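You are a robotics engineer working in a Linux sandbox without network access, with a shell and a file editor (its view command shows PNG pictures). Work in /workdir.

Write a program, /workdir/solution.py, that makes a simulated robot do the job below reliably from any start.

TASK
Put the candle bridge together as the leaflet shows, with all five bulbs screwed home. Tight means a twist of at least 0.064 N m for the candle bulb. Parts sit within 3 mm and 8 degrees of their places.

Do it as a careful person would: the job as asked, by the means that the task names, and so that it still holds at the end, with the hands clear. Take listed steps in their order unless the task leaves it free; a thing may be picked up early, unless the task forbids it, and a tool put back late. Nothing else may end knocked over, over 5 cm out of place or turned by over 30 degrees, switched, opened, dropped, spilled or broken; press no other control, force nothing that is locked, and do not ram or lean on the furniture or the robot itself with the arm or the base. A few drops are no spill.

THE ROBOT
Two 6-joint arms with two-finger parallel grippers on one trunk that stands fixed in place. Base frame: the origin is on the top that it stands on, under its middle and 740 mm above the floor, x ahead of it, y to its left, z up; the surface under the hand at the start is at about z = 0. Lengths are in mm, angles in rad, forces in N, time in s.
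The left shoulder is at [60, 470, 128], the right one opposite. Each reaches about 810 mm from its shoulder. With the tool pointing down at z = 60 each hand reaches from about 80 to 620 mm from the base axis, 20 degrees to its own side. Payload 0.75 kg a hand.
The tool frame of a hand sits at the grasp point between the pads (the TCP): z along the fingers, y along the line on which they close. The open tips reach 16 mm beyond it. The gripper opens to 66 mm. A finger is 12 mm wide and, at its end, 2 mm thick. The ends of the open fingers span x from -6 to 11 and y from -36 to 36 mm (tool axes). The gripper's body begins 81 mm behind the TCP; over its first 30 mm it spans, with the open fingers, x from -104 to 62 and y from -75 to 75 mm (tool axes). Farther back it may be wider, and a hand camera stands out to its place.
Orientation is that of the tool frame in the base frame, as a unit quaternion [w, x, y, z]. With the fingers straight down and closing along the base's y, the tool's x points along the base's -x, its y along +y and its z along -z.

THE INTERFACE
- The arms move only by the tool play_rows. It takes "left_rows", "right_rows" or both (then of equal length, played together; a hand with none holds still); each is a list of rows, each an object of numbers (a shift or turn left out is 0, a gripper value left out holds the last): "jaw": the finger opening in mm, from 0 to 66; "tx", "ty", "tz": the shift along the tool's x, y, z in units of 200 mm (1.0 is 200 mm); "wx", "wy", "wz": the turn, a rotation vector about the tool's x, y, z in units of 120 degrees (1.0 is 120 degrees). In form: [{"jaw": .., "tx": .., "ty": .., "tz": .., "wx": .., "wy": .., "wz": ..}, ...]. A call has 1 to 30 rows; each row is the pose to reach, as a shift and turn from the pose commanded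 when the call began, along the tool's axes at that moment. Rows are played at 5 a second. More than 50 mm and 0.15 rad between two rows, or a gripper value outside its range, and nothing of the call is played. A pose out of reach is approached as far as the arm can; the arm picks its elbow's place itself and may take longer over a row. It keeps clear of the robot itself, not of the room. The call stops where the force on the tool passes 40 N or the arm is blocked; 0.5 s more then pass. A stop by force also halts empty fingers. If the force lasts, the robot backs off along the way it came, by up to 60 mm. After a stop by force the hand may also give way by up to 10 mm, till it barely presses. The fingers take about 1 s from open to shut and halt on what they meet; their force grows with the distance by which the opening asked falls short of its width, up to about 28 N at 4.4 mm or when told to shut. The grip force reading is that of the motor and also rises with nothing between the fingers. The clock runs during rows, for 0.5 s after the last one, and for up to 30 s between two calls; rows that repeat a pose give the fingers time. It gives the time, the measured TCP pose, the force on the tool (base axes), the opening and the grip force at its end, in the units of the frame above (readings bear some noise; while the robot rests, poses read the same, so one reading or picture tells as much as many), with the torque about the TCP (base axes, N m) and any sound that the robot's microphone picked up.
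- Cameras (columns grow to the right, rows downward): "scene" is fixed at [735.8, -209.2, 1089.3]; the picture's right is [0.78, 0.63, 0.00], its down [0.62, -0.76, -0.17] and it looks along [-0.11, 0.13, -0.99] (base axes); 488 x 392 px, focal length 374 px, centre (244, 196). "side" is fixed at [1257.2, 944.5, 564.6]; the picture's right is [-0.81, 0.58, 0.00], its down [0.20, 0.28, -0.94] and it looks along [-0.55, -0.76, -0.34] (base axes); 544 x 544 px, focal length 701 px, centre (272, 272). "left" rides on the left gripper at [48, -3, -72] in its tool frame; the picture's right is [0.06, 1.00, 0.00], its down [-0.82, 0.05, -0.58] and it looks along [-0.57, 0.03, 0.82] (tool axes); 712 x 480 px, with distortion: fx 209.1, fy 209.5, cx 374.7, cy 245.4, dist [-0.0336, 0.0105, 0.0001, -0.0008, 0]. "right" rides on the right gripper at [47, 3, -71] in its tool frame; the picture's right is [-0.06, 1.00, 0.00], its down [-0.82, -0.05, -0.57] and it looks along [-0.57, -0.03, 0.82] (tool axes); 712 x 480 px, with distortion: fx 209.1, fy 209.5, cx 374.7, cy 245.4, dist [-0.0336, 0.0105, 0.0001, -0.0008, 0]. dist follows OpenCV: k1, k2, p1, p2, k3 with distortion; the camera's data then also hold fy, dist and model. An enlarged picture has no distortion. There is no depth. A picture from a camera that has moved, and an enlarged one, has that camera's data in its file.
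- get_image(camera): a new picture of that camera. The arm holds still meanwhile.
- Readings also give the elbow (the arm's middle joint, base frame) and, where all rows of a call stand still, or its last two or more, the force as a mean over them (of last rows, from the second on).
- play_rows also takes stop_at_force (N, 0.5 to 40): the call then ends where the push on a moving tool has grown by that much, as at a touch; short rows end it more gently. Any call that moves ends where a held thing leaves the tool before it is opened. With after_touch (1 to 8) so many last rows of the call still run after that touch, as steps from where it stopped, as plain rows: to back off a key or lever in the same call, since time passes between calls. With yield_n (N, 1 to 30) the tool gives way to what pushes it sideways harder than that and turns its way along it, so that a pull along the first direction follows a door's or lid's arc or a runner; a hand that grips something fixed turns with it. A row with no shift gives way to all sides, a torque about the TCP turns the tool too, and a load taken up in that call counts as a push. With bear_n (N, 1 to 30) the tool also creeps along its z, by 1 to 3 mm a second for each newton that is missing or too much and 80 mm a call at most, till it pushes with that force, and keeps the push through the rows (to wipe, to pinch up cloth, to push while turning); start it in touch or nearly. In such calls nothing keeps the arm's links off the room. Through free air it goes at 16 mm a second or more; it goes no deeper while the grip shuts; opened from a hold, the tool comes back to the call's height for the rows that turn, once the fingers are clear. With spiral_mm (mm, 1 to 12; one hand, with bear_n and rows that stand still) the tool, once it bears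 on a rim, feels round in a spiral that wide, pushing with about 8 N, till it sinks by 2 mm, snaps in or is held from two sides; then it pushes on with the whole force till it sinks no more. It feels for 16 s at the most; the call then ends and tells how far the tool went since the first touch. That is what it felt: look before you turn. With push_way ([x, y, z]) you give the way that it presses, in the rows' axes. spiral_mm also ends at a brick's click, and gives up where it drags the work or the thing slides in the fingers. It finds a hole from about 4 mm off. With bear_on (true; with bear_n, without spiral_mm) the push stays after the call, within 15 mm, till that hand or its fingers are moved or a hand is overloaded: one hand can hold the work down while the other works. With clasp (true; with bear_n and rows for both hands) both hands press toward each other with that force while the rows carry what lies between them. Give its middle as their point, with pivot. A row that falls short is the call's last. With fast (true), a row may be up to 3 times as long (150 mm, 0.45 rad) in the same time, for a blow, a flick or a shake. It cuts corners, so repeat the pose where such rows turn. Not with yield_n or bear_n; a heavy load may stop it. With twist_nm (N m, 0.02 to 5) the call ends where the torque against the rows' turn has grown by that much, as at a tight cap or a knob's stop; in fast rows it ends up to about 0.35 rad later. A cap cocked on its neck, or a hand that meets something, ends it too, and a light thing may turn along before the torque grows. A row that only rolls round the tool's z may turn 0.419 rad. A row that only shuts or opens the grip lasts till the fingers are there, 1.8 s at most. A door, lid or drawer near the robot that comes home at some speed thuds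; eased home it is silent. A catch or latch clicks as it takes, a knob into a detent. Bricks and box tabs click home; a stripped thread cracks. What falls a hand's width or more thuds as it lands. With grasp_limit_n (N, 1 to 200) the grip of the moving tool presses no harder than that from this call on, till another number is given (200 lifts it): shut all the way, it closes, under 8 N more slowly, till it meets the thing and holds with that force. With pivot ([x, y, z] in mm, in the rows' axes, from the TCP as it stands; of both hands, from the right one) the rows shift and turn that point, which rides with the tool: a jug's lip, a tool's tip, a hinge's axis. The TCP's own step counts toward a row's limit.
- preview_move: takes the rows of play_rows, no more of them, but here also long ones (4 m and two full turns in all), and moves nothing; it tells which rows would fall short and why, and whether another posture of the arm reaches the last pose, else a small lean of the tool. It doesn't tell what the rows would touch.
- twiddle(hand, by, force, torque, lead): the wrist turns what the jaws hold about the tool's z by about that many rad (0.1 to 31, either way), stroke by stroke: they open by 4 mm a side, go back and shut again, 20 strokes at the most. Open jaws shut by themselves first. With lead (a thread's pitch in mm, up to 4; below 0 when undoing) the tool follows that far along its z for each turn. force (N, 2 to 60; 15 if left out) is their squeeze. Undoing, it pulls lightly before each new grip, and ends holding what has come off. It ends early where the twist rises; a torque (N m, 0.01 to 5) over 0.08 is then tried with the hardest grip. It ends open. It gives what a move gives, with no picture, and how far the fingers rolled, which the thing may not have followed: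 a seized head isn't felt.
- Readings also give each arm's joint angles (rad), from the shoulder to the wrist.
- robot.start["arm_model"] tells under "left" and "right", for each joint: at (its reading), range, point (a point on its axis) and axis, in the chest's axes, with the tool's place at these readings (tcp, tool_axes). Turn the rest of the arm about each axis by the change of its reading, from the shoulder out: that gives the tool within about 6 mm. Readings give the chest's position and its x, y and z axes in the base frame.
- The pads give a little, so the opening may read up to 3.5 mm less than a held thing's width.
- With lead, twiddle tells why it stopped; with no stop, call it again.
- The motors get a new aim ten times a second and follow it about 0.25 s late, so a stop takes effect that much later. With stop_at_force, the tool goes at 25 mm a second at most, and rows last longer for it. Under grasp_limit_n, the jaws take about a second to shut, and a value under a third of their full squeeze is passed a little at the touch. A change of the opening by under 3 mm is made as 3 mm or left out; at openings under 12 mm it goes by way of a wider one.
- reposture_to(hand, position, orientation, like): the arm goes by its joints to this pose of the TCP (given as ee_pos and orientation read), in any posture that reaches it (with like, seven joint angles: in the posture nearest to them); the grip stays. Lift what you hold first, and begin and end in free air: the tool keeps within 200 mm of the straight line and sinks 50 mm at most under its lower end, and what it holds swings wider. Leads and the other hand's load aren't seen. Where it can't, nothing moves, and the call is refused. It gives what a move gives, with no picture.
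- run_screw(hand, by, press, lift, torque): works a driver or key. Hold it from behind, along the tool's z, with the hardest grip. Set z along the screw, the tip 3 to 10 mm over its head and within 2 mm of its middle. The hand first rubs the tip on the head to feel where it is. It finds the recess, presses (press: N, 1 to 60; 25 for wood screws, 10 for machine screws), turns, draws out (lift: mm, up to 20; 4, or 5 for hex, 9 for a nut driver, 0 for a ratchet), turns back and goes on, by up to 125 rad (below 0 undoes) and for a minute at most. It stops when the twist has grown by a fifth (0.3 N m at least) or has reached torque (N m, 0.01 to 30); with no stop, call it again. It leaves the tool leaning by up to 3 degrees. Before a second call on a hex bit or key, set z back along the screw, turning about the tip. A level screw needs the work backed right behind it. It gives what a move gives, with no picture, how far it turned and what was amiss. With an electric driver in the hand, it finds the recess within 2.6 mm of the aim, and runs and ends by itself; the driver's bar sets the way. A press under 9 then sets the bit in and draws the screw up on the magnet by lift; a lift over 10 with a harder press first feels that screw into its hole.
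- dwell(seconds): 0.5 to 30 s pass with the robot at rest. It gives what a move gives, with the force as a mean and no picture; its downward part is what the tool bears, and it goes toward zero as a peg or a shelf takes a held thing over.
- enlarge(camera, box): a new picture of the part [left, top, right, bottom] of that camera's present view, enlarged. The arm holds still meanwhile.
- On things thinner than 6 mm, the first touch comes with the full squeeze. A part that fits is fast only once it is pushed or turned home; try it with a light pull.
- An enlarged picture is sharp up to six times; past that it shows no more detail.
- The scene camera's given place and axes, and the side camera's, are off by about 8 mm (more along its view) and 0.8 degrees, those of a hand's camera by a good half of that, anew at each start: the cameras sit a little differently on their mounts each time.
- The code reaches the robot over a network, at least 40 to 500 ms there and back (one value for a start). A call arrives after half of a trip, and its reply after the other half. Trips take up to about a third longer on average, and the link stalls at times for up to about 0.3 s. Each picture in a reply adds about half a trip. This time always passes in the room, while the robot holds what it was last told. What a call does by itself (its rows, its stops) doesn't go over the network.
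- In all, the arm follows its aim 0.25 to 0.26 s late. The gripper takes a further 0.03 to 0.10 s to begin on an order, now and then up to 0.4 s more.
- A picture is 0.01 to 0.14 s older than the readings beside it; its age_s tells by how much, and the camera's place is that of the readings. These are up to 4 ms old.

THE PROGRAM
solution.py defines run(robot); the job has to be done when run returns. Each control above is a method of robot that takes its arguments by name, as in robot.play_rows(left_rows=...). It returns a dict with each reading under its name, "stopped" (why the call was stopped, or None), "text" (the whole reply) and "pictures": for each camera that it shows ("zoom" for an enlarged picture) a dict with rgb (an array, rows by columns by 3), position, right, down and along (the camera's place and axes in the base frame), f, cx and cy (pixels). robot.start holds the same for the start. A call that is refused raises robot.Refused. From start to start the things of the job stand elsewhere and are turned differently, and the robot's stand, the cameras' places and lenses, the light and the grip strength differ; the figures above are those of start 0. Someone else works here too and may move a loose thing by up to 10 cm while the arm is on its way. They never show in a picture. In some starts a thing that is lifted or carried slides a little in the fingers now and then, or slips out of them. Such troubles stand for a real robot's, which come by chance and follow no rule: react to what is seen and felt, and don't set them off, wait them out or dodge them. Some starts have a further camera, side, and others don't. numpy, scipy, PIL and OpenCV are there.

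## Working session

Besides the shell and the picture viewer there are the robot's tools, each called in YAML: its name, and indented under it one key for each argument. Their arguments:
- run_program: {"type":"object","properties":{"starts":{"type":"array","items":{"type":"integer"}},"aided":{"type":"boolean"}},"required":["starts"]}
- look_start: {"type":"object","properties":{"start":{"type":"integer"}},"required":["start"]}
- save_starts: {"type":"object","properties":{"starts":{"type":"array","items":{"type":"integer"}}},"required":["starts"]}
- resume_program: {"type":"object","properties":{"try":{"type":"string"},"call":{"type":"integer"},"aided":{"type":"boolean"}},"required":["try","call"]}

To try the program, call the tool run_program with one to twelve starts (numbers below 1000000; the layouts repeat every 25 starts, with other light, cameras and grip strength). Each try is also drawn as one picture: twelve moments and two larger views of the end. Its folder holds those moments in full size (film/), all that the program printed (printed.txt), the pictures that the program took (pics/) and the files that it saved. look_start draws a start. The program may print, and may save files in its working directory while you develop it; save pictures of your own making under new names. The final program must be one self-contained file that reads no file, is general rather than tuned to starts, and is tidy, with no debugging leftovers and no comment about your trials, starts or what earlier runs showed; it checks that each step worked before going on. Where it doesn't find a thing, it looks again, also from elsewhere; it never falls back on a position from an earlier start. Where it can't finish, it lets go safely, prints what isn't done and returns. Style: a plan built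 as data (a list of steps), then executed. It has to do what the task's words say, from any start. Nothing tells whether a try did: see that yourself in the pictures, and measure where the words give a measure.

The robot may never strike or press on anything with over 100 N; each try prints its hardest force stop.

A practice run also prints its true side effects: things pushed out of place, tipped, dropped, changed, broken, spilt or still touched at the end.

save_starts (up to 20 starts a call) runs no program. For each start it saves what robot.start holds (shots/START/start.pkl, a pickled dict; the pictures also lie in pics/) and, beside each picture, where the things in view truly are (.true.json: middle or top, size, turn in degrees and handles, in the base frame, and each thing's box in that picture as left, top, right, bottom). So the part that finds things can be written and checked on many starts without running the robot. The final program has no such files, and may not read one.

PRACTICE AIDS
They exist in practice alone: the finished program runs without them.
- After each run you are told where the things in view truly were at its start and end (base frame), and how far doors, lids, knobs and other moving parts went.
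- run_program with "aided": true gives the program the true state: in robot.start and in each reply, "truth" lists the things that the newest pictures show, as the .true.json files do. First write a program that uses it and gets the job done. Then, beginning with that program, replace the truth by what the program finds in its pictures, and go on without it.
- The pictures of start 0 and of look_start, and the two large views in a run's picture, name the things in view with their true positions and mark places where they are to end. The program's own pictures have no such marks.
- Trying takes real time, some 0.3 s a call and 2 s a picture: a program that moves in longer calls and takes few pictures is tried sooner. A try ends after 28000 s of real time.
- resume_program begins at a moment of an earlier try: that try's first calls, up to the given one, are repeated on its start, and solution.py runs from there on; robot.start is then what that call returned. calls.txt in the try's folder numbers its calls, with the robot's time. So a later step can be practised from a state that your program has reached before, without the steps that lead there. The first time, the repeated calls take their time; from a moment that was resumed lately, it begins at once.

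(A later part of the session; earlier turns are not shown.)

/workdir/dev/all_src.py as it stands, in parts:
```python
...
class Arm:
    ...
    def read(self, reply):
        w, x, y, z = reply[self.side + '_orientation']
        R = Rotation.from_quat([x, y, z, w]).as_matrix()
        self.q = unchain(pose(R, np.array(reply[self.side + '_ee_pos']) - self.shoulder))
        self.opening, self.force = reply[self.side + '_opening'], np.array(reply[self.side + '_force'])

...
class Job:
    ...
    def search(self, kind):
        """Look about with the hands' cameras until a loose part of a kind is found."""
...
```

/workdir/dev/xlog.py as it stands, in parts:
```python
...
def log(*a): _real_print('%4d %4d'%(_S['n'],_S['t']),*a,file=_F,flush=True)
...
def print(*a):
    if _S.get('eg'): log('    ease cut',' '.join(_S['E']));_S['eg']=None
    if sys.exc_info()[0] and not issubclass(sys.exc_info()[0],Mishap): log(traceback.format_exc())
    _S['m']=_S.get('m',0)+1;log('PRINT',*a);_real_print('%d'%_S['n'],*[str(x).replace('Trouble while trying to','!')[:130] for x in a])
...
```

```bash
cd /workdir/dev; ls; ls ../runs/044_start410; W=200 ./L 044_start410 900 950 2>&1 | head -80; cat show.py
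```

```text
L
a.txt
a1.py
a2.py
a3.py
a4.py
a5.py
a6.py
a7.py
a8.py
a9.py
all_src.py
b.txt
b1.py
b2.py
b3.py
b4.py
b_bulb.txt
b_cup.txt
b_sleeve.txt
base0.py
br0.pkl
br6.pkl
br8.pkl
build.py
carries.pkl
cg.py
cg2.py
cg3.py
cg_a.pkl
cg_b.pkl
cg_c.pkl
cg_d.pkl
cg_old.pkl
cgv.py
crop.py
dimfit.py
ed.py
fit0.py
fix.pkl
g0.pkl
g1.pkl
g1.py
g2.py
g3.py
ins.py
ins2.py
lib.py
lint.py
n1.py
n2.py
n3.py
n4.py
n4.txt
n4_1.pkl
p1.py
p2.py
p3.py
p4.py
parts.pkl
plot.py
q1.py
q2.py
q3.py
q4.py
q5.py
r1.py
r2.py
r3.py
r4.py
r5.py
s1.py
s2.py
s3.py
s4.py
s5.py
s6.py
s7.py
s8.py
s9.py
show.py
side0.npy
t1.pkl
t1.py
t2.npy
t2.py
t3.py
t4.py
t5.py
t6.py
treecases.pkl
u1.py
u2.py
u3.py
v1.py
v2.py
v3.py
v4.py
v5.py
v6.py
vlog.py
w1.py
w316.pkl
worlds.pkl
x1.py
x10.py
x11.py
x12.py
x13.py
x14.py
x15.py
x2.py
x3.py
x4.py
x5.py
x6.py
x7.py
x8.py
x9.py
xb.py
xbase.py
xjolt.py
xlog.py
xresume.py
xtrees.py
y1.py
y2.py
y3.py
y4.py
y5.py
y6.py
zoomv.py
calls.txt
film
film.png
log.txt
pics
printed.txt
solution.py
views.pkl
 900 1450 grip 0 16.5 Tq [-0.01, 0.07, -0.01] F [1.9, 0.0, 0.3]
 902 1452 check_grip bulb True n92/0.67 n93/0.67 n91/0.66 n91/0.67 n104/0.54 n116/0.42 n112/0.34 n70/0.44 [-0.4 -0.8 -0.4] 0.7
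 902 1452 INSERT bulb bridge[-20 0] h18/44 jaw32 q [-1. 0.4 1.3 -0. 0.7 -0. ]
 904 1459 check_grip bulb True n50/0.75 n51/0.75 [ 0.1 -0.2 -0.3] 0.7
 904 1459 bridge n387 f0.75 l0.63 [ 0.3 -0.4 -0.5] [-0. 0. 0.2]
 906 1464 grip 0 16.9 Tq [-0.01, -0.04, -0.07] F [-0.6, 1.0, 0.5]
 907 1464 check_grip bulb True n66/0.73 n66/0.73 [-0.3 0.5 0.3] 0.4
 907 1464 bridge n497 f0.77 l0.59 [-0.2 -0.3 0.4] [ 0.1 -0.1 0.1]
 917 1477 ease 12.2/0.3/1/1 9.7/0.3/2/1 7.9/0.9/3/1 3.4/1.0/1/2 3.5/0.7/1/1 0.8/0.6/5/1 0.8/0.5/4/1 0.4/0.9/6/0 0.4/0.8/-1/2 miss [ 0.1 -0.8 0.4] F [-1.0, 2.8, -1.3]
 918 1477 check_grip bulb True n59/0.73 n59/0.73 [-0.8 1.4 0.4] 0.4
 918 1477 let go, foot off rest [-0.5 0.1 -0.2] F [-1.0, 2.8, -1.3]
 918 1477 before opening Tq [-0.04, -0.11, 0.02] F [-1.0, 2.8, -1.3]
 919 1478 grip 32 33.0 Tq [-0.05, -0.08, -0.02] F [-2.0, 2.4, -1.0]
 921 1480 bridge n429 f0.77 l0.55 [ 0.2 -1. -0.1] [0.1 0. 0.1]
 921 1480 check_seats tree n0 f0.00 l0.00 [0. 0. 0.] 0.0
 921 1480 check_seats tree n0 f0.00 l0.00 [0. 0. 0.] 0.0
 921 1480 check_seats tree n37 f0.77 l0.73 [ 0.5 0.4 -0. ] 0.5
 921 1480 check_seats tree n0 f0.00 l0.00 [0. 0. 0.] 0.0
 921 1480 check_seats cup n0 f0.00 l0.00 [0. 0. 0.] 0.0
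 921 1480 check_seats cup n0 f0.00 l0.00 [0. 0. 0.] 0.0
 921 1480 check_seats cup n32 f0.69 l0.57 [ 0.6 -0.3 1.4] 0.5
 921 1480 check_seats cup n60 f0.54 l0.48 [ 0.7 -0.1 -0.3] 3.3
 921 1480 check_seats cup n25 f0.59 l0.49 [-0. -0.6 1.3] 0.9
 921 1480 check_seats sleeve n0 f0.00 l0.00 [0. 0. 0.] 0.0
 921 1480 check_seats sleeve n0 f0.00 l0.00 [0. 0. 0.] 0.0
 921 1480 check_seats sleeve n69 f0.81 l0.72 [ 0.9 -0. 1.4] 0.4
 921 1480 check_seats sleeve n69 f0.77 l0.58 [ 0.7 -0.3 1.6] 0.6
 921 1480 check_seats sleeve n37 f0.75 l0.66 [ 0.8 -0.5 1.9] 0.5
 921 1480 check_seats bulb n30 f0.83 l0.77 [0.1 0.1 0.7] 0.3
 921 1480 check_seats bulb n76 f0.82 l0.72 [-0.6 0.8 0.6] 0.7
 921 1480 seats False []
 921 1480 TAKE right bulb [400.2 -52.7 181.3] tilt0 h17/24 jaw32 > bridge[-20 -82] 2.1 cpu94
 925 1496 bridge n657 f0.73 l0.50 [ 0.5 -0.2 0.1] [0. 0.1 0.2]
 925 1496 pinpoint bulb n55 f0.84 l0.78 [ 0.3 -1.7 0.1] 0.6 [400.6 -54.4 181.4] tilt0
 927 1499 pinpoint bulb n119 f0.85 l0.81 [ 0.1 -0.4 -0. ] 0.2 [400.7 -54.8 181.3] tilt0
 934 1508 ease 14.3/0.4/3/1 9.3/0.4/2/1 4.8/0.1/2/1 1.2/0.3/2/2 -0.2/0.3/3/0 -0.8/1.2/0/1 miss [-1. 0.6 -0.8] F [-0.6, 1.1, -0.3]
 935 1510 grip 0 16.7 Tq [-0.2, 0.05, -0.02] F [1.2, 1.1, 4.0]
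 937 1512 check_grip bulb True n94/0.68 n99/0.66 n95/0.67 n98/0.67 n84/0.40 n65/0.47 n102/0.45 n46/0.40 [-0.5 -0.1 -0.6] 1.3
 937 1512 INSERT bulb bridge[-20 -82] h17/23 jaw32 q [ 0.8 0.2 1.7 -0. 1. -0. ]
 938 1515 REPLY stopped in row 6 (right hand): the force on the tool passed its limit at 40 N (the readings are from after the []
 938 1515 PRINT Trouble while trying to put a bulb in place 2: the right arm was stopped: stopped in row 6 (right hand): the force on the tool passed its limit at 40 N (the readings are from after the
 939 1516 grip 0 16.7 Tq [0.03, 0.0, 0.06] F [-7.5, -9.3, -1.5]
 939 1516 INSERT bulb bridge[-20 -82] h17/23 jaw32 q [ 0.8 0.2 1.7 -0. 1. -0. ]
 941 1519 check_grip bulb True n68/0.50 n73/0.70 n72/0.71 [-0.3 -0.2 -2.6] 2.3
 941 1519 bridge n691 f0.26 l0.16 [-3.3 1.2 1.1] [-0.2 0.5 0.3]
 941 1519 bridge n728 f0.51 l0.19 [-17.4 -8.8 -1. ] [-0.1 -1. 5.6]
 942 1519 bridge n495 f0.32 l0.16 [-0.8 -4.7 -0.1] [-0.4 0. 0.5]
 942 1519 bridge n543 f0.54 l0.19 [-19. -10.4 -1.9] [ 0.3 -2. 5.3]
 942 1519 PRINT Trouble while trying to put a bulb in place 2: the bridge is not where it was
 943 1522 grip 0 16.5 Tq [0.07, 0.1, -0.02] F [4.6, 5.1, -10.5]
 943 1522 INSERT bulb bridge[-20 -82] h20/21 jaw32 q [ 0.8 0.2 1.6 -0. 1. -0. ]
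 945 1524 check_grip bulb True n60/0.40 n72/0.71 [ 0. 0.1 -0.2] 0.8
 945 1524 bridge n680 f0.27 l0.14 [-0.5 -4.4 1.9] [ 0.1 0.5 -0.3]
 945 1524 bridge n738 f0.59 l0.18 [-15. -8.3 1.8] [ 0.3 -0.6 5.6]
 946 1524 bridge n482 f0.32 l0.21 [-2.7 -4.2 -1.5] [-0.1 -0.3 0.3]
 946 1524 bridge n540 f0.59 l0.22 [-16.6 -7.1 2.4] [ 0. -1.7 5.7]
 946 1524 PRINT Trouble while trying to put a bulb in place 2: the bridge is not where it was
 947 1527 grip 0 16.5 Tq [0.07, 0.0, -0.06] F [-5.4, -4.9, -14.8]
"""show.py run n1 n2 ... [cols] : overlays of logged fits"""
from lib import *
run=sys.argv[1];ns=[int(x) for x in sys.argv[2:] if x.isdigit()];opts=[x for x in sys.argv[2:] if not x.isdigit()]
V=pickle.load(open('../runs/%s/views.pkl'%run,'rb'));ims=[]
scale=float(next((o[2:] for o in opts if o.startswith('s=')),1));cols=int(next((o[2:] for o in opts if o.startswith('c=')),2))
P=picmap(run)
for n in ns:
    p=loadpic(P[n])
    recs=[v for v in V if v['n']==n];groups=[];view=view_of(p,recs[0]['T'] if recs else None);screens=[]
    for v in recs:
        if v['tag']=='bridge': groups=[g for g in groups if g[1]!=(0,255,255)]+[(placed(BRIDGE,v['pose']),(0,255,255))];screens=fingers(v['tool'],v['opening'])
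        elif v['tag']=='update': groups+=[([(SHAPES[k],T)],(0,0,255)) for k,T in v['parts']]
        else: groups.append(([(SHAPES[v['kind']],v['pose'])],(255,0,255)))
    ims.append(draw(view,[] if 'raw' in opts else groups,scale,screens,'%d %s'%(n,' '.join(sorted({v['tag'] for v in recs}))),7))
sheet(ims,cols)
```

```bash
cd /workdir/dev; python3 show.py 044_start410 921 927 937 941 c=2 s=0.9 raw
```

```text
(no output)
```

View /workdir/m.png

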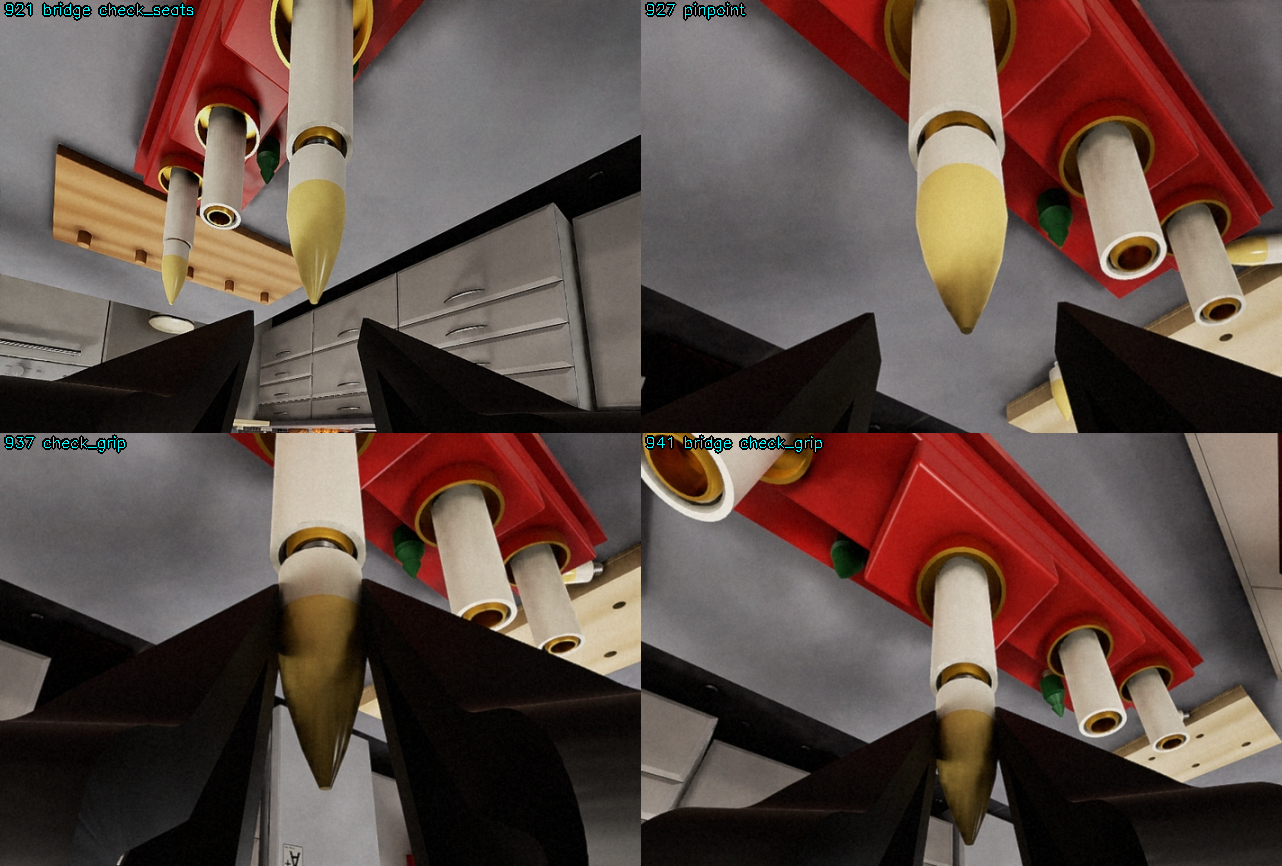

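```bash
cd /workdir/runs; for d in 03[5-9]_* 04*; do [ -f $d/log.txt ] && echo "$d $(grep -cE 'TAKE (left|right) bulb \[ *[-0-9.]+ +[-0-9.]+ +1[0-9][0-9]' $d/log.txt)"; done | awk '{printf "%s:%s ", $1, $2}'; echo; grep -hE 'TAKE (left|right) bulb' 044_start40[0-5]/log.txt | cut -c1-130
```

```text
035_start200:0 035_start201:0 035_start202:0 035_start204:0 035_start205:0 035_start206:0 035_start207:0 035_start208:0 035_start209:0 035_start210:0 035_start211:0 035_start224:0 036_start303:0 036_start312:1 036_start313:1 036_start314:0 036_start315:2 036_start316:1 036_start317:1 036_start318:1 036_start319:0 036_start320:0 036_start321:2 036_start323:2 042_start320:0 043_start316:0 044_start400:0 044_start401:0 044_start402:2 044_start404:1 044_start405:1 044_start406:0 044_start407:1 044_start408:0 044_start409:2 044_start410:2 044_start411:1 044_start420:0 
 831 1085 TAKE left bulb [478.7 359.7  37.7] tilt0 h23/65 jaw32 > bridge[ -20 -165] 4.4 cpu90
 925 1288 TAKE left bulb [606.7 357.7  37.7] tilt0 h23/45 jaw32 > bridge[-20 -82] 2.8 cpu97
1011 1475 TAKE left bulb [541.9 358.3  37.7] tilt0 h23/35 jaw32 > bridge[-20   0] 2.7 cpu103
1172 1735 TAKE left bulb [371.5 276.9  28. ] tilt0 h23/12 jaw32 > bridge[-20  82] 3.0 cpu113
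1278 1932 TAKE left bulb [653.8 203.8   9.2] tilt90 h23/-90r-15 jaw25 > bridge[-20 165] 7.0 cpu120
1282 1940 TAKE left bulb [653.9 202.5  10.1] tilt86 h23/-90r-15 jaw25 > bridge[-20 165] 6.8 cpu121
1298 1947 TAKE left bulb [567.7 160.4   9.2] tilt90 h17/-65 jaw32 > bridge[-20 165] 2.7 cpu125
 807 1031 TAKE left bulb [448.9 366.4  37.7] tilt0 h23/65 jaw32 > bridge[ -20 -165] 4.5 cpu78
 903 1224 TAKE left bulb [304.1 319.1  28. ] tilt0 h17/45 jaw32 > bridge[-20 -82] 2.5 cpu85
1001 1409 TAKE left bulb [576.9 367.2  37.7] tilt0 h23/35 jaw32 > bridge[-20   0] 2.6 cpu91
1151 1665 TAKE left bulb [458.  252.4  28. ] tilt0 h17/12 jaw32 > bridge[-20  82] 2.6 cpu100
1291 1892 TAKE left bulb [589.  412.8  28. ] tilt0 h17/0 jaw32 > bridge[-20 165] 2.6 cpu109
 754 1102 TAKE left bulb [320.1 259.   28. ] tilt0 h17/24 jaw32 > bridge[-20  82] 5.4 cpu79
 789 1163 TAKE right bulb [432.5 -12.1 157.4] tilt1 h17/24 jaw32 > bridge[ -20 -165] 2.1 cpu85
 874 1343 TAKE left bulb [471.  322.2   9.2] tilt90 h17/65 jaw32 > bridge[-20 -82] 4.5 cpu93
 909 1402 TAKE right bulb [435.7 -93.2 180. ] tilt0 h17/24 jaw32 > bridge[-20 -82] 2.1 cpu98
1008 1606 TAKE left bulb [567.8 250.8  37.7] tilt0 h23/45 jaw32 > bridge[-20   0] 2.9 cpu106
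1106 1816 TAKE left bulb [503.8 248.4  37.7] tilt0 h23/24 jaw32 > bridge[-20  82] 2.7 cpu113
1238 2066 TAKE left bulb [440.6 248.4  37.7] tilt0 h23/12 jaw32 > bridge[-20 165] 2.4 cpu121
 808 1039 TAKE left bulb [325.7 212.6  28. ] tilt0 h17/24 jaw32 > bridge[-20  82] 5.2 cpu79
 847 1092 TAKE right bulb [421.8  -8.9 157.6] tilt0 h17/24 jaw32 > bridge[ -20 -165] 2.1 cpu84
 943 1284 TAKE left bulb [581.7 269.2  37.7] tilt0 h23/55 jaw32 > bridge[-20 -82] 3.8 cpu92
1041 1484 TAKE left bulb [613.5 105.2  28. ] tilt0 h17/45 jaw32 > bridge[-20   0] 2.4 cpu98
1148 1696 TAKE left bulb [517.7 268.2  37.7] tilt0 h23/24 jaw32 > bridge[-20  82] 2.5 cpu105
1281 1931 TAKE left bulb [636.3 107.    9.2] tilt90 h17/130r7 jaw25 > table[479 470] 12.3 cpu114
1312 1979 TAKE left bulb [460.  490.    9.2] tilt90 h17/55 jaw32 > bridge[-20 165] 2.7 cpu116
 731 1295 TAKE left bulb [474.6 237.1  25.5] tilt48 h17/45r-2 jaw32 > bridge[-20   0] 5.4 cpu85
 766 1358 TAKE right bulb [433.    7.4 181.3] tilt0 h17/35 jaw32 > bridge[ -20 -165] 2.2 cpu89
 858 1579 TAKE left bulb [577.7 366.   37.7] tilt0 h23/55 jaw32 > bridge[-20 -82] 3.7 cpu97
 959 1842 TAKE left bulb [292.7 358.9  28. ] tilt0 h17/45 jaw32 > bridge[-20   0] 2.5 cpu103
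1127 2196 TAKE left bulb [560.1 410.4  28. ] tilt0 h17/24 jaw32 > bridge[-20  82] 2.6 cpu113
1218 2425 TAKE left bulb [612.8 249.1  28. ] tilt0 h23/35 jaw32 > bridge[-20 165] 2.8 cpu121
```

```bash
cd /workdir/dev; cat xlog.py | head -150; cat xresume.py
```

```text
import pickle, time, traceback, sys, types
np.set_printoptions(precision=1,suppress=True,linewidth=200)
_F=open('log.txt','w');_S=dict(n=0,t=0,pic=None,last=None);_V=[];_real_print=print
def log(*a): _real_print('%4d %4d'%(_S['n'],_S['t']),*a,file=_F,flush=True)
class Abort(BaseException): pass
MAXT,MAXM=3800,22
def print(*a):
    if _S.get('eg'): log('    ease cut',' '.join(_S['E']));_S['eg']=None
    if sys.exc_info()[0] and not issubclass(sys.exc_info()[0],Mishap): log(traceback.format_exc())
    _S['m']=_S.get('m',0)+1;log('PRINT',*a);_real_print('%d'%_S['n'],*[str(x).replace('Trouble while trying to','!')[:130] for x in a])
class Spy:
    def __init__(s,r): s.r=r;s.start=r.start;s.Refused=r.Refused
    def __getattr__(s,name):
        def f(**k):
            if _S['t']>MAXT or _S.get('m',0)>MAXM: raise Abort()
            out=getattr(s.r,name)(**k);_S['n']+=1;_S['t']=out.get('t',_S['t']);_S['last']=out;name=='play_rows' and _S.update(rep=out)
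            if out.get('pictures'): _S['pic']=_S['n']
            x=[l for l in out['text'].split('\n') if any(w in l.lower() for w in('sound','hear','short'))] if name=='play_rows' else 0
            if x or out.get('stopped'): log('REPLY',str(out.get('stopped'))[:110],x)
            return out
        return f
def wrap(cls,name,after=None,before=None):
    old=getattr(cls,name)
    def f(*a,**k):
        if before: before(*a,**k)
        out=old(*a,**k)
        if after: after(out,*a,**k)
        return out
    setattr(cls,name,f)
def keepv(tag,view,**k): _V.append(dict(tag=tag,n=_S['pic'],f=view.f,middle=view.middle,T=view.T.copy(),balance=view.balance,**k))
def tw(A,B,p=(0,0,0)): return np.r_[apply(B,p)-apply(A,p)],round(angle_between(A[:3,2],B[:3,2])/DEG,1)
def gname(G,tool):
    if abs(G[1,2])>.7: return 'ends'
    return 'h%d/%d%s'%(apply(inverse(G),PAD)[2]+.5,round(np.degrees(np.arctan2(-G[0,2],-G[2,2]))),'r%d'%np.degrees(np.arcsin(tool[2,1])) if abs(tool[2,1])>.05 else '')
def sname(s): return '%s%s'%(s.fixture or 'table',np.int_(s.mouth[:2]))
def _fb(out,job,arm,view,about,spread):
    T,f=out;W=job.world.fixtures['bridge'];l=apply(inverse(W),about);log('    bridge n%d f%.2f l%.2f'%(f.count,f.found,f.least),apply(T,l)-about,twist_between(W,T)[3:]/DEG);keepv('bridge',view,pose=T,tool=arm.tool,opening=arm.opening)
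wrap(Job,'fit_bridge',_fb)
_fp0=Job.fit_part
def _fp(view,shape,T,spread,screens,search=True):
    out=_fp0(view,shape,T,spread,screens,search);kind=[k for k in SHAPES if SHAPES[k] is shape][0];T2,f=out;who=sys._getframe(1).f_code.co_name
    if who=='check_grip': _S.setdefault('cg',[]).append('n%d/%.2f'%(f.count,f.found));_S['cgv']=view;return out
    log('    %s %s n%d f%.2f l%.2f'%(who,kind,f.count,f.found,f.least),*tw(T,T2,shape.centre),*((apply(T2,shape.centre),'tilt%d'%(angle_between(T2[:3,2],UP)/DEG)) if who=='pinpoint' else ()));keepv(who,view,kind=kind,pose=T2,prior=T)
    return out
Job.fit_part=staticmethod(_fp)
def _cg(out,job,arm,view,screens=()):
    c=arm.held;T,T2=arm.tool@_S['g0'],arm.tool@c.grip
    log('    check_grip',c.part.kind,out,' '.join(_S['cg']),*tw(T,T2,c.part.shape.centre));keepv('check_grip',view,kind=c.part.kind,pose=T2,prior=T,tool=arm.tool,opening=arm.opening)
wrap(Job,'check_grip',_cg,lambda job,arm,*a:_S.update(cg=[],g0=arm.held.grip))
wrap(World,'find_aboard',lambda out,w,view:log('  aboard',len(w.aboard())))
wrap(Job,'take',before=lambda job,c:log('TAKE',c.arm.side,c.part.kind,c.part.centre,'tilt%d'%(angle_between(c.part.axis,UP)/DEG),gname(c.grip,c.tool),'jaw%d'%c.jaw,'>',sname(c.spot),'%.1f'%c.cost,'cpu%d'%time.process_time()))
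wrap(Job,'insert',before=lambda job,arm,spot,tool,jaw,room:log('INSERT',spot.kind,sname(spot),gname(arm.held.grip,tool),'jaw%d'%jaw,'q',arm.joints_for(tool)))
wrap(Job,'set_down',before=lambda job,arm,spot,tool,jaw:log('SETDOWN',spot.kind,sname(spot),gname(arm.held.grip,tool)))
wrap(Job,'let_go',before=lambda job,arm,jaw,T:log('  let go, foot off rest',(arm.tool@arm.held.grip)[:3,3]-T[:3,3],'F',_S['rep'][arm.side+'_force']))
wrap(Job,'shove',before=lambda job,part,arm,tool,shift:print('SHOVE',part.kind,part.centre,part.axis,arm.side,shift))
wrap(Job,'screw',before=lambda job,seat:log('SCREW',sname(seat)))
wrap(Job,'inspect',before=lambda job,k:log('INSPECT',k))
wrap(Job,'search',before=lambda job,k:print('SEARCH',k))
wrap(Job,'bulb_depth',lambda out,job,arm,b:log('  depth %.2f'%out[1],out[0]))
wrap(Job,'follow_part',lambda out,*a:out or log('  follow_part failed'))
wrap(Job,'calibrate',lambda out,job,a:log('CAL',a.side,a.amiss*AMISS*([1000]*6+[1]*3+[1000]*3+[1]*3+[1000]*2),a.balance*100))
def _sv(out,job):
    log('SURVEY',{k:(T[:2,3].round().tolist(),round(float(np.degrees(np.arctan2(T[1,0],T[0,0]))),1)) for k,T in job.world.fixtures.items()},[len(job.world.loose(k)) for k in COUNTS])
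    for p in job.world.loose(): log('    ',p.kind,p.centre.round(),'tilt%d'%(angle_between(p.axis,UP)/DEG),'%.2f'%p.share)
wrap(Job,'survey',_sv)
wrap(World,'update',lambda out,w,view,around,radius,*a,**k:radius>160 or (log('    update',[(p.kind,np.int_(p.centre).tolist(),int(angle_between(p.axis,UP)/DEG),round(float(p.share),2)) for p in out]),keepv('update',view,parts=[(p.kind,p.T) for p in w.parts])))
wrap(Arm,'settle',lambda out,arm,T,tol=0,*a:log('    settle',out,'calls',_S['n']-_S['n0']),lambda *a:_S.update(n0=_S['n']))
wrap(Arm,'grip',lambda out,arm,jaw,*a:log('  grip',round(float(jaw)),out,'Tq',_S['rep'][arm.side+'_torque'],'F',_S['rep'][arm.side+'_force']),lambda arm,jaw,*a:jaw and arm.jaw==0 and not arm.held and log('  before opening Tq',_S['rep'][arm.side+'_torque'],'F',_S['rep'][arm.side+'_force']))
def _e0(arm,point,goal,way,step,gate,*a): _S.update(E=[],eg=(point,goal,way))
def _e1(arm,by):
    if 'eg' in _S and _S['eg']:
        point,goal,way=_S['eg'];d=goal-apply(arm.tool,point);_S['E'].append('%.1f/%.1f/%d/%d'%(d@way,dist(d-way*(d@way)),-arm.force@way,dist(arm.force-way*(arm.force@way))))
def _e2(out,arm,point,goal,way,*a):
    log('    ease',' '.join(_S['E']),'miss',apply(arm.tool,point)-goal,'F',_S['rep'][arm.side+'_force']);_S['eg']=None
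wrap(Arm,'ease',_e2,_e0);wrap(Arm,'send',lambda out,arm,by,**k:_e1(arm,by))
wrap(Job,'check_seats',lambda out,job,arm,part:log('  seats',part.checked,[(p.kind,int(p.spot.mouth[1]),p.doubts) for p in job.world.aboard() if p.doubts]))
_st=Job.stroke
def _stroke(arm,path):
    k,stalled=_st(arm,path);T=arm.tool_at(path);tot=sum(dist(x[3:]) for x in twist_between(T[:-1],T[1:]))
    log('  turned %.2f of %.2f'%(tot*k/(len(path)-1),tot),stalled,'off',apply(arm.tool,PAD)-apply(T[k],PAD));return k,stalled
Job.stroke=staticmethod(_stroke)
_ls=longest_stroke
def longest_stroke(*a):
    o=_ls(*a);o and log('  stroke',o[0].side,gname(o[1],np.eye(4)),'from %d arc %d'%(o[2]/DEG,o[3]/DEG));return o
wrap(Job,'__init__',lambda out,job,robot:_S.update(job=job))
_run=run
def run(robot):
    try: _run(Spy(robot))
    except BaseException: print(traceback.format_exc().split('\n')[-2]);log(traceback.format_exc())
    finally:
        pickle.dump(_V,open('views.pkl','wb'));w=_S['job'].world
        if w: print('END cpu%d'%time.process_time(),'seated',[sum(p.kind==k for p in w.seated()) for k in COUNTS],'checked',sum(p.checked for p in w.seated()),'tight',sum(p.tight for p in w.seated()))
_run2=run
_fa=World.find_aboard
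def find_aboard(w,view):
    if not w.visited:
        for k in SEATS:
            for s in SEATS[k][:DONE[k]]:
                p=Part(k,s.pose(w,9.7 if k=='bulb' else s.at_rest));p.spot,p.seated,p.checked,p.tight=s,True,True,k=='bulb';w.add(p);w.visited.append(s)
        w.parts=[p for p in w.parts if p.seated or (len(w.seated(p.kind))<COUNTS[p.kind] and p.centre[2]<45)]
    _fa(w,view)
World.find_aboard=find_aboard
DONE=dict(tree=4,cup=5,sleeve=5,bulb=4)
for k in SLIGHT: SLIGHT[k].risks=SLIGHT[k].risks+np.inf
def run(robot):
    pics={s:robot.get_image(camera=s)['pictures'][s] for s in('left','right')}
    r=robot.dwell(seconds=0.5)
    for s in('left','right'):
        w,x,y,z=r[s+'_orientation'];d=Rotation.from_quat([x,y,z,w]).inv().apply([0,0,1.0])/200
        if r[s+'_ee_pos'][2]<260: r=robot.play_rows(**{s+'_rows':[dict(tx=d[0]*h,ty=d[1]*h,tz=d[2]*h) for h in (20,40,60,80,80)]})
    pics={s:robot.get_image(camera=s)['pictures'][s] for s in('left','right')}
    robot.start=dict(r,pictures=pics)
    _run2(robot)
```

```bash
cd /workdir/dev; cat > k1.py <<'EOF'
import re,glob
for d in sorted(glob.glob('../runs/036_*')+glob.glob('../runs/044_*')):
    L=open(d+'/log.txt').read().split('\n')
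    for i,l in enumerate(L):
        if re.search(r'TAKE (left|right) bulb \[ *[-0-9.]+ +[-0-9.]+ +1[0-9][0-9]',l):
            print('==',d[8:],l[10:90])
            prev=[x for x in L[max(0,i-25):i] if 'let go' in x]
            print('   ',prev[-1][10:] if prev else '')
            n=0
            for x in L[i+1:i+14]:
                if any(w in x for w in ('grip 0','check_grip','REPLY','PRINT','bridge n')):
                    x=re.sub(r'(n\d+/[\d.]+ )+','',x)
                    print('   ',x[:4],x[10:110]);n+=1
                    if n>=5: break
EOF
python3 k1.py
```

```text
== 036_start312 TAKE right bulb [445.1  86.3 157.2] tilt0 h17/45 jaw32 > bridge[ -20 -165] 2.4 c
      let go, foot off rest [-0.9 -0.3 -0.3] F [-2.3, 2.2, 0.5]
     868     bridge n391 f0.76 l0.65 [-0.3 -0.3  0.1] [-0.  -0.2  0.1]
     878   grip 0 16.8 Tq [0.13, -0.08, 0.09] F [2.3, 2.0, 0.0]
     880     check_grip bulb True [ 0.1 -0.7 -0.1] 1.9
     882     check_grip bulb True [ 0.1  0.  -0.2] 0.4
     882     bridge n581 f0.74 l0.57 [ 0.  -0.3 -0.3] [-0.   0.3  0.2]
== 036_start313 TAKE right bulb [434.8 -70.2 156. ] tilt0 h17/12 jaw32 > bridge[ -20 -165] 2.0 c
      let go, foot off rest [ 0.6 -1.2 -0.7] F [-3.8, 6.0, 1.8]
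     833     bridge n703 f0.82 l0.64 [ 0.8 -1.5 -0. ] [ 0.  -0.1  0.2]
     843   grip 0 16.8 Tq [-0.06, 0.09, 0.08] F [4.9, 4.4, 0.8]
     845     check_grip bulb True [-0.6 -0.2  0.9] 0.5
     847     check_grip bulb True [ 0.   0.1 -0.1] 0.3
     847     bridge n434 f0.82 l0.66 [-0.4 -0.1 -0.4] [-0.  -0.2 -0.1]
== 036_start315 TAKE right bulb [433.8  87.4 157.3] tilt0 h17/45 jaw32 > bridge[ -20 -165] 2.4 c
      let go, foot off rest [-0.7  0.6 -0.2] F [2.3, -2.3, 3.8]
     711     bridge n384 f0.77 l0.64 [-0.1  0.1 -0. ] [-0.1 -0.1  0. ]
     721   grip 0 16.8 Tq [-0.09, 0.08, -0.04] F [0.1, 0.0, 2.9]
     723     check_grip bulb True [-0.8 -0.5 -1.4] 2.2
     725     check_grip bulb True [ 1.1  0.2 -0.7] 1.3
     725     bridge n362 f0.79 l0.61 [-1.3 -0.8  0.1] [-0.  -0.2  0.5]
== 036_start315 TAKE right bulb [427.9   6.2 180. ] tilt0 h17/24 jaw32 > bridge[-20 -82] 2.1 cpu
      let go, foot off rest [ 0.7 -2.  -0.4] F [-0.4, 0.6, -0.1]
     828     bridge n590 f0.77 l0.60 [ 1.6 -1.1 -0. ] [-0.1 -0.   0. ]
     837   grip 0 16.5 Tq [-0.1, 0.1, 0.07] F [5.0, 6.3, 1.3]
     839     check_grip bulb True [-0.7 -0.3  0.1] 1.0
     841     check_grip bulb True [ 0.2  0.1 -0.2] 0.2
     841     bridge n664 f0.78 l0.65 [-0.  -0.2  0.3] [-0.   0.1 -0.1]
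== 036_start316 TAKE right bulb [452.6  10.4 181. ] tilt1 h17/35 jaw32 > bridge[ -20 -165] 2.2 c
      let go, foot off rest [-1.6  0.3 -0.4] F [0.1, -1.5, -5.8]
     797     bridge n554 f0.76 l0.53 [-0.6  0.5 -0.1] [-0.1  0.1 -0. ]
     807   grip 0 16.6 Tq [-0.18, 0.09, -0.1] F [4.9, 4.8, 2.6]
     809     check_grip bulb True [-0.7  0.2 -0.4] 0.6
     811     check_grip bulb True [ 0.7  0.5 -0.6] 0.7
     811     bridge n705 f0.79 l0.65 [-0.2  0.4  0.3] [-0.1 -0.  -0. ]
== 036_start317 TAKE right bulb [441.2   1.9 180.4] tilt0 h17/35 jaw32 > bridge[ -20 -165] 2.2 c
      let go, foot off rest [ 0.2 -0.2  0.2] F [4.8, -4.4, 1.2]
     801     bridge n539 f0.74 l0.53 [ 0.6 -0.3  0.1] [-0.  -0.   0.1]
     814   grip 0 16.6 Tq [0.08, -0.07, 0.01] F [2.0, 3.1, -0.5]
     816     check_grip bulb True [-0.4 -0.1 -0.3] 1.5
     818     check_grip bulb True [ 0.4  0.4 -0.3] 0.6
     818     bridge n653 f0.80 l0.64 [ 0.5 -0.4  0. ] [-0.1 -0.1  0.1]
== 036_start318 TAKE right bulb [414.1  78.3 158.1] tilt0 h17/45 jaw32 > bridge[ -20 -165] 2.4 c
      let go, foot off rest [-1.1  0.5  0.4] F [2.5, -2.5, -5.1]
     896     bridge n373 f0.77 l0.62 [-0.8 -0.6  0.1] [-0.  -0.   0.1]
     905   grip 0 16.7 Tq [0.04, -0.05, -0.04] F [0.4, 0.1, 2.3]
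     907     check_grip bulb True [ 0.3 -0.7 -0.2] 1.5
     909     check_grip bulb True [ 0.4 -0.  -0.4] 0.8
     909     bridge n313 f0.75 l0.55 [-0.4 -1.  -0.1] [-0.1 -0.1 -0. ]
== 036_start321 TAKE right bulb [439.6  95.1 157.2] tilt0 h17/45 jaw32 > bridge[ -20 -165] 2.4 c
      let go, foot off rest [-0.9  0.8 -0.5] F [-3.6, 2.2, -2.8]
     761     bridge n383 f0.78 l0.69 [-1.5  0.4  0.1] [-0.1 -0.2  0.1]
     771   grip 0 16.7 Tq [0.14, -0.04, 0.02] F [-3.3, -4.0, -0.1]
     773     check_grip bulb True [ 0.3 -0.4 -0.4] 2.2
     775     check_grip bulb True [-0.  -0.  -0.2] 0.8
     775     bridge n601 f0.77 l0.57 [-0.9 -0.7  0. ] [-0.   0.1  0.6]
== 036_start321 TAKE right bulb [435.7  93.8 157.4] tilt0 h17/45 jaw32 > bridge[-20 -82] 2.3 cpu
      let go, foot off rest [-1.4  0.2 -0.6] F [0.6, 0.5, -0.6]
     888     bridge n389 f0.77 l0.67 [-1.9 -0.1  0.3] [-0.2 -0.2  0.2]
     897   grip 0 16.7 Tq [0.06, -0.03, -0.05] F [-1.7, -1.0, 0.3]
     899     check_grip bulb True [ 0.5  0.1 -1.2] 1.3
     901     check_grip bulb True [-0.  -0.1  0. ] 0.6
     901     bridge n567 f0.78 l0.58 [-1.2 -0.3  0.1] [-0.1 -0.1  0.5]
== 036_start323 TAKE right bulb [447.2  67.6 133.6] tilt0 h17/35 jaw32 > bridge[ -20 -165] 2.2 c
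    
     825     bridge n258 f0.79 l0.64 [ 0.4 -0.1 -0.2] [ 0.  -0.   0.2]
     835   grip 0 16.8 Tq [-0.18, 0.02, 0.02] F [0.6, 0.3, 3.1]
     837     check_grip bulb True [-0.4 -1.2  0. ] 3.7
     839     check_grip bulb True [ 2.9  1.3 -2.5] 2.3
     839     bridge n693 f0.80 l0.65 [-0.9  2.9  0.2] [-0.1  0.  -0.1]
== 036_start323 TAKE right bulb [452.6 -12.1 157.3] tilt0 h17/24 jaw32 > bridge[-20 -82] 2.1 cpu
      let go, foot off rest [-1.   0.1  0. ] F [-0.5, 1.0, 1.8]
     948     bridge n492 f0.77 l0.64 [-0.1 -0.5  0.8] [ 0.  -0.1  0.1]
     958   grip 0 16.8 Tq [-0.09, 0.11, 0.06] F [5.0, 6.3, 2.9]
     960     check_grip bulb True [-0.   0.1 -0.1] 1.2
     962     check_grip bulb True [ 0.  -0.1  0. ] 0.5
     962     bridge n707 f0.78 l0.62 [-1.7 -1.4  0.2] [0.  0.  0.9]
== 044_start402 TAKE right bulb [432.5 -12.1 157.4] tilt1 h17/24 jaw32 > bridge[ -20 -165] 2.1 c
    
     791     bridge n474 f0.76 l0.60 [ 0.3 -0.3  0.7] [-0.  -0.1  0. ]
     800   grip 0 16.7 Tq [0.02, -0.08, 0.02] F [-2.3, -1.9, 0.3]
     802     check_grip bulb True [ 0.3  0.1 -0.2] 1.1
     804     check_grip bulb True [-0.1 -0.2  0.2] 0.7
     804     bridge n698 f0.80 l0.63 [ 0.1 -0.1  0. ] [-0.   0.1  0. ]
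== 044_start402 TAKE right bulb [435.7 -93.2 180. ] tilt0 h17/24 jaw32 > bridge[-20 -82] 2.1 cpu
      let go, foot off rest [ 1.2  0.4 -0.5] F [-0.3, -0.9, 0.2]
     913     bridge n619 f0.78 l0.61 [ 1.1  0.1 -0.3] [0.1 0.  0.2]
     923   grip 0 16.7 Tq [0.01, -0.03, 0.09] F [4.1, 4.0, 0.9]
     925     check_grip bulb True [-0.  -0.4  0.5] 1.1
     927     check_grip bulb True [ 0. -0. -0.] 0.4
     927     bridge n728 f0.79 l0.66 [-0.4 -0.6  0.1] [-0.   0.1 -0. ]
== 044_start404 TAKE right bulb [421.8  -8.9 157.6] tilt0 h17/24 jaw32 > bridge[ -20 -165] 2.1 c
      let go, foot off rest [-0.4  0.5 -0.3] F [-1.5, 1.2, 2.7]
     851     bridge n479 f0.75 l0.50 [-0.3  0.   0. ] [ 0.1 -0.  -0. ]
     861   grip 0 16.4 Tq [-0.05, 0.04, -0.06] F [2.6, 3.8, -1.4]
     863     check_grip bulb True [-1.5  0.1 -0.7] 1.4
     865     check_grip bulb True [ 0.  -0.  -0.1] 0.3
     865     bridge n790 f0.78 l0.60 [-1.1 -1.4  0.2] [-0.1  0.   1. ]
== 044_start405 TAKE right bulb [433.    7.4 181.3] tilt0 h17/35 jaw32 > bridge[ -20 -165] 2.2 c
      let go, foot off rest [-0.3  0.2 -0.7] F [-1.6, 1.4, 2.3]
     769     bridge n547 f0.76 l0.50 [ 0.3 -0.4  0.4] [-0.2 -0.1  0. ]
     779   grip 0 16.7 Tq [0.12, -0.01, -0.03] F [1.6, 3.6, -0.3]
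     781     check_grip bulb True [-0.7 -0.2 -1.2] 0.7
     783     check_grip bulb True [ 0.1  0.1 -0.1] 0.5
     783     bridge n658 f0.79 l0.65 [ 1.2 -0.2 -0.2] [0.1 0.  0.1]
== 044_start407 TAKE right bulb [435.  -29.3 157.8] tilt0 h17/24 jaw32 > bridge[ -20 -165] 2.1 c
      let go, foot off rest [-0.3  0.7  0.1] F [2.7, -3.3, 0.5]
     766     bridge n463 f0.77 l0.57 [-0.3  0.4  0.2] [ 0.1 -0.4  0.1]
     775   grip 0 16.6 Tq [-0.1, 0.13, 0.01] F [5.6, 8.0, 1.9]
     777     check_grip bulb True [ 0.8  1.  -1.4] 0.8
     779     check_grip bulb True [-0.6 -0.5  0.6] 0.8
     779     bridge n710 f0.79 l0.64 [-0.9 -0.9  0.3] [-0.1  0.1  0.7]
== 044_start409 TAKE right bulb [426.3 157.2 133.6] tilt0 h17/55 jaw32 > bridge[ -20 -165] 2.9 c
      let go, foot off rest [-0.3 -0.1 -0.4] F [6.7, -5.7, 2.5]
     765     bridge n163 f0.74 l0.62 [-0.8 -0.8  0.3] [-0.2 -0.  -0.1]
     774   grip 0 16.8 Tq [-0.12, 0.08, 0.0] F [0.7, 1.3, 1.8]
     776     check_grip bulb True [ 0.2 -0.5 -0.3] 1.8
     778     check_grip bulb True [ 0.5 -0.  -0.3] 2.2
     778     bridge n566 f0.79 l0.64 [-0.4 -1.   0.2] [-0.1 -0.2  0.3]
== 044_start409 TAKE right bulb [424.7 156.4 133.7] tilt0 h17/55 jaw32 > bridge[-20 -82] 2.8 cpu
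      let go, foot off rest [-1.7  0.9  0. ] F [-2.7, 1.0, -1.7]
     894     bridge n140 f0.76 l0.59 [-1.1 -0.1 -0.1] [-0.2  0.1 -0. ]
     904   grip 0 16.8 Tq [0.1, -0.03, 0.05] F [-3.6, -5.3, -0.1]
     906     check_grip bulb True [ 0.2 -0.7 -0.4] 2.3
     908     check_grip bulb True [ 0.2  0.1 -0.2] 0.8
     908     bridge n506 f0.82 l0.65 [-1.5 -0.9  0.4] [-0.1 -0.1  0.4]
== 044_start410 TAKE right bulb [403.2  30.  157. ] tilt0 h17/35 jaw32 > bridge[ -20 -165] 2.2 c
      let go, foot off rest [-0.7  0.2 -0. ] F [4.6, -5.2, 0.6]
     794     bridge n438 f0.75 l0.61 [-0.3 -0.2  0.7] [-0.  -0.1 -0.1]
     804   grip 0 16.7 Tq [0.02, 0.04, 0.04] F [-0.4, -3.0, 0.7]
     806     check_grip bulb True [-0.4  0.2 -0.2] 1.4
     808     check_grip bulb True [ 0.6  0.3 -0.4] 0.8
     808     bridge n708 f0.79 l0.63 [-0.7 -0.6 -0.3] [-0.1  0.   0.8]
== 044_start410 TAKE right bulb [400.2 -52.7 181.3] tilt0 h17/24 jaw32 > bridge[-20 -82] 2.1 cpu
      let go, foot off rest [-0.5  0.1 -0.2] F [-1.0, 2.8, -1.3]
     925     bridge n657 f0.73 l0.50 [ 0.5 -0.2  0.1] [0.  0.1 0.2]
     935   grip 0 16.7 Tq [-0.2, 0.05, -0.02] F [1.2, 1.1, 4.0]
     937     check_grip bulb True [-0.5 -0.1 -0.6] 1.3
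     938 REPLY stopped in row 6 (right hand): the force on the tool passed its limit at 40 N (the readings ar
     938 PRINT Trouble while trying to put a bulb in place 2: the right arm was stopped: stopped in row 6 (ri
== 044_start411 TAKE right bulb [383.6 117.9 133.3] tilt0 h17/35 jaw32 > bridge[ -20 -165] 2.3 c
      let go, foot off rest [ 0.1  0.6 -0.2] F [1.3, -3.0, 0.0]
     785     bridge n269 f0.76 l0.47 [-0.   0.4  0.2] [-0.1 -0.1 -0.1]
     795   grip 0 16.7 Tq [0.16, 0.05, 0.05] F [-1.9, -3.3, 0.2]
     797     check_grip bulb True [ 0.7 -0.3  0. ] 2.5
     799     check_grip bulb True [ 0.1  0.  -0.1] 0.7
     799     bridge n660 f0.78 l0.63 [-0.1 -0.1 -0.2] [-0.   0.   0.8]
```

```bash
cd /workdir/runs/044_start410; sed -n '930,950p' calls.txt | cut -c1-300; ls pics | tail -30 | head -10; cat printed.txt | head -30
```

```text
930 1504.0 s play_rows
931 1505.2 s play_rows
932 1506.4 s play_rows
933 1507.6 s play_rows
934 1508.7 s play_rows
935 1510.4 s play_rows
936 1512.4 s play_rows
937 1512.7 s enlarge
938 1515.8 s play_rows
939 1516.8 s play_rows
940 1519.4 s play_rows
941 1519.8 s enlarge
942 1521.0 s enlarge
943 1522.7 s play_rows
944 1524.5 s play_rows
945 1524.8 s enlarge
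946 1526.0 s enlarge
947 1527.6 s play_rows
948 1532.8 s play_rows
949 1533.1 s get_image
950 1533.5 s enlarge
915_zoom.json
915_zoom.png
927_zoom.json
927_zoom.png
936_zoom.json
936_zoom.png
945_zoom.json
945_zoom.png
947_zoom.json
947_zoom.png
938 ! put a bulb in place 2: the right arm was stopped: stopped in row 6 (right hand): the force on the tool passed its limit at 40 N 
942 ! put a bulb in place 2: the bridge is not where it was
946 ! put a bulb in place 2: the bridge is not where it was
962 ! find the bridge and the parts: the bridge is not in sight
977 ! find the bridge and the parts: the bridge is not in sight
992 ! find the bridge and the parts: the bridge is not in sight
1007 ! find the bridge and the parts: the bridge is not in sight
1022 ! find the bridge and the parts: the bridge is not in sight
1037 ! find the bridge and the parts: the bridge is not in sight
1052 ! find the bridge and the parts: the bridge is not in sight
1067 ! find the bridge and the parts: the bridge is not in sight
1082 ! find the bridge and the parts: the bridge is not in sight
1097 ! find the bridge and the parts: the bridge is not in sight
1112 ! find the bridge and the parts: the bridge is not in sight
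1127 ! find the bridge and the parts: the bridge is not in sight
1142 ! find the bridge and the parts: the bridge is not in sight
1157 ! find the bridge and the parts: the bridge is not in sight
1172 ! find the bridge and the parts: the bridge is not in sight
1187 ! find the bridge and the parts: the bridge is not in sight
1202 ! find the bridge and the parts: the bridge is not in sight
1217 ! find the bridge and the parts: the bridge is not in sight
1232 ! find the bridge and the parts: the bridge is not in sight
1247 ! find the bridge and the parts: the bridge is not in sight
1247 <run_path>.Abort
1247 END cpu115 seated [4, 5, 5, 1] checked 15 tight 1
```

```bash
cd /workdir/dev; cat lib.py | head -80; cat ed.py; cat build.py
```

```text
import glob,os,pickle,json,sys,time
os.environ['OPENBLAS_NUM_THREADS']='1'
exec(compile(''.join(open(f).read() for f in sorted(glob.glob('/workdir/src/*.py'))),'/workdir/dev/all_src.py','exec'))
open('/workdir/dev/all_src.py','w').write(''.join(open(f).read() for f in sorted(glob.glob('/workdir/src/*.py'))))
np.set_printoptions(precision=2,suppress=True,linewidth=170)
from PIL import Image
def loadpic(f):
    j=json.load(open(f[:-4]+'.json'));j['rgb']=np.array(Image.open(f).convert('RGB'));return j
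def draw(view,groups,scale=1,screens=(),text='',spacing=5):
    im=cv2.resize(np.clip(view.rgb,0,255).astype(np.uint8),None,fx=scale,fy=scale,interpolation=cv2.INTER_CUBIC if scale>=1 else cv2.INTER_AREA)
    for solids,col in groups:
        o=Outline(view,solids,screens,spacing/scale)
        for u in o.uv: cv2.circle(im,tuple(np.round(((u+.5)*scale-.5)*16).astype(int)),14,col,-1,cv2.LINE_AA,4)
    cv2.putText(im,text,(4,14),0,.5,(0,0,0),3);cv2.putText(im,text,(4,14),0,.5,(0,255,255),1)
    return im
def sheet(ims,cols,out='/workdir/m.png'):
    H=max(i.shape[0] for i in ims);W=max(i.shape[1] for i in ims);m=np.zeros((H*((len(ims)+cols-1)//cols),W*cols,3),np.uint8)
    for k,i in enumerate(ims): m[k//cols*H:k//cols*H+i.shape[0],k%cols*W:k%cols*W+i.shape[1]]=i
    Image.fromarray(m).save(out)
def readpose(r,h):
    q=r[h+'_orientation'];return pose(Rotation.from_quat([q[1],q[2],q[3],q[0]]).as_matrix(),r[h+'_ee_pos'])

def picmap(run):
    calls=[int(l.split()[0]) for l in open('/workdir/runs/%s/calls.txt'%run) if l.strip() and l.split()[-1] in('enlarge','get_image')]
    files=sorted((f for f in glob.glob('/workdir/runs/%s/pics/*.png'%run) if not os.path.basename(f).startswith('000_')),key=lambda f:int(os.path.basename(f).split('_')[0]))
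    return dict(zip(calls[-len(files):] if len(calls)>len(files) else calls,files))
def sub(path, old, new, count=1):
    s=open(path).read()
    assert old in s, (path, old)
    open(path,'w').write(s.replace(old,new,count))
def between(path,a,b,new):
    s=open(path).read();i=s.index(a);j=s.index(b,i) if b else len(s)
    open(path,'w').write(s[:i]+new+s[j:])
import sys,glob,os
"""build.py [experiment.py] -> solution.py"""
files=sorted(glob.glob('/workdir/src/*.py'))
s=''.join(open(f).read() for f in files)
for f in sys.argv[1:]: s+='\n\n'+open(f).read()
compile(s,'solution.py','exec')
open('/workdir/solution.py','w').write(s);print(len(s.splitlines()),'lines')
```

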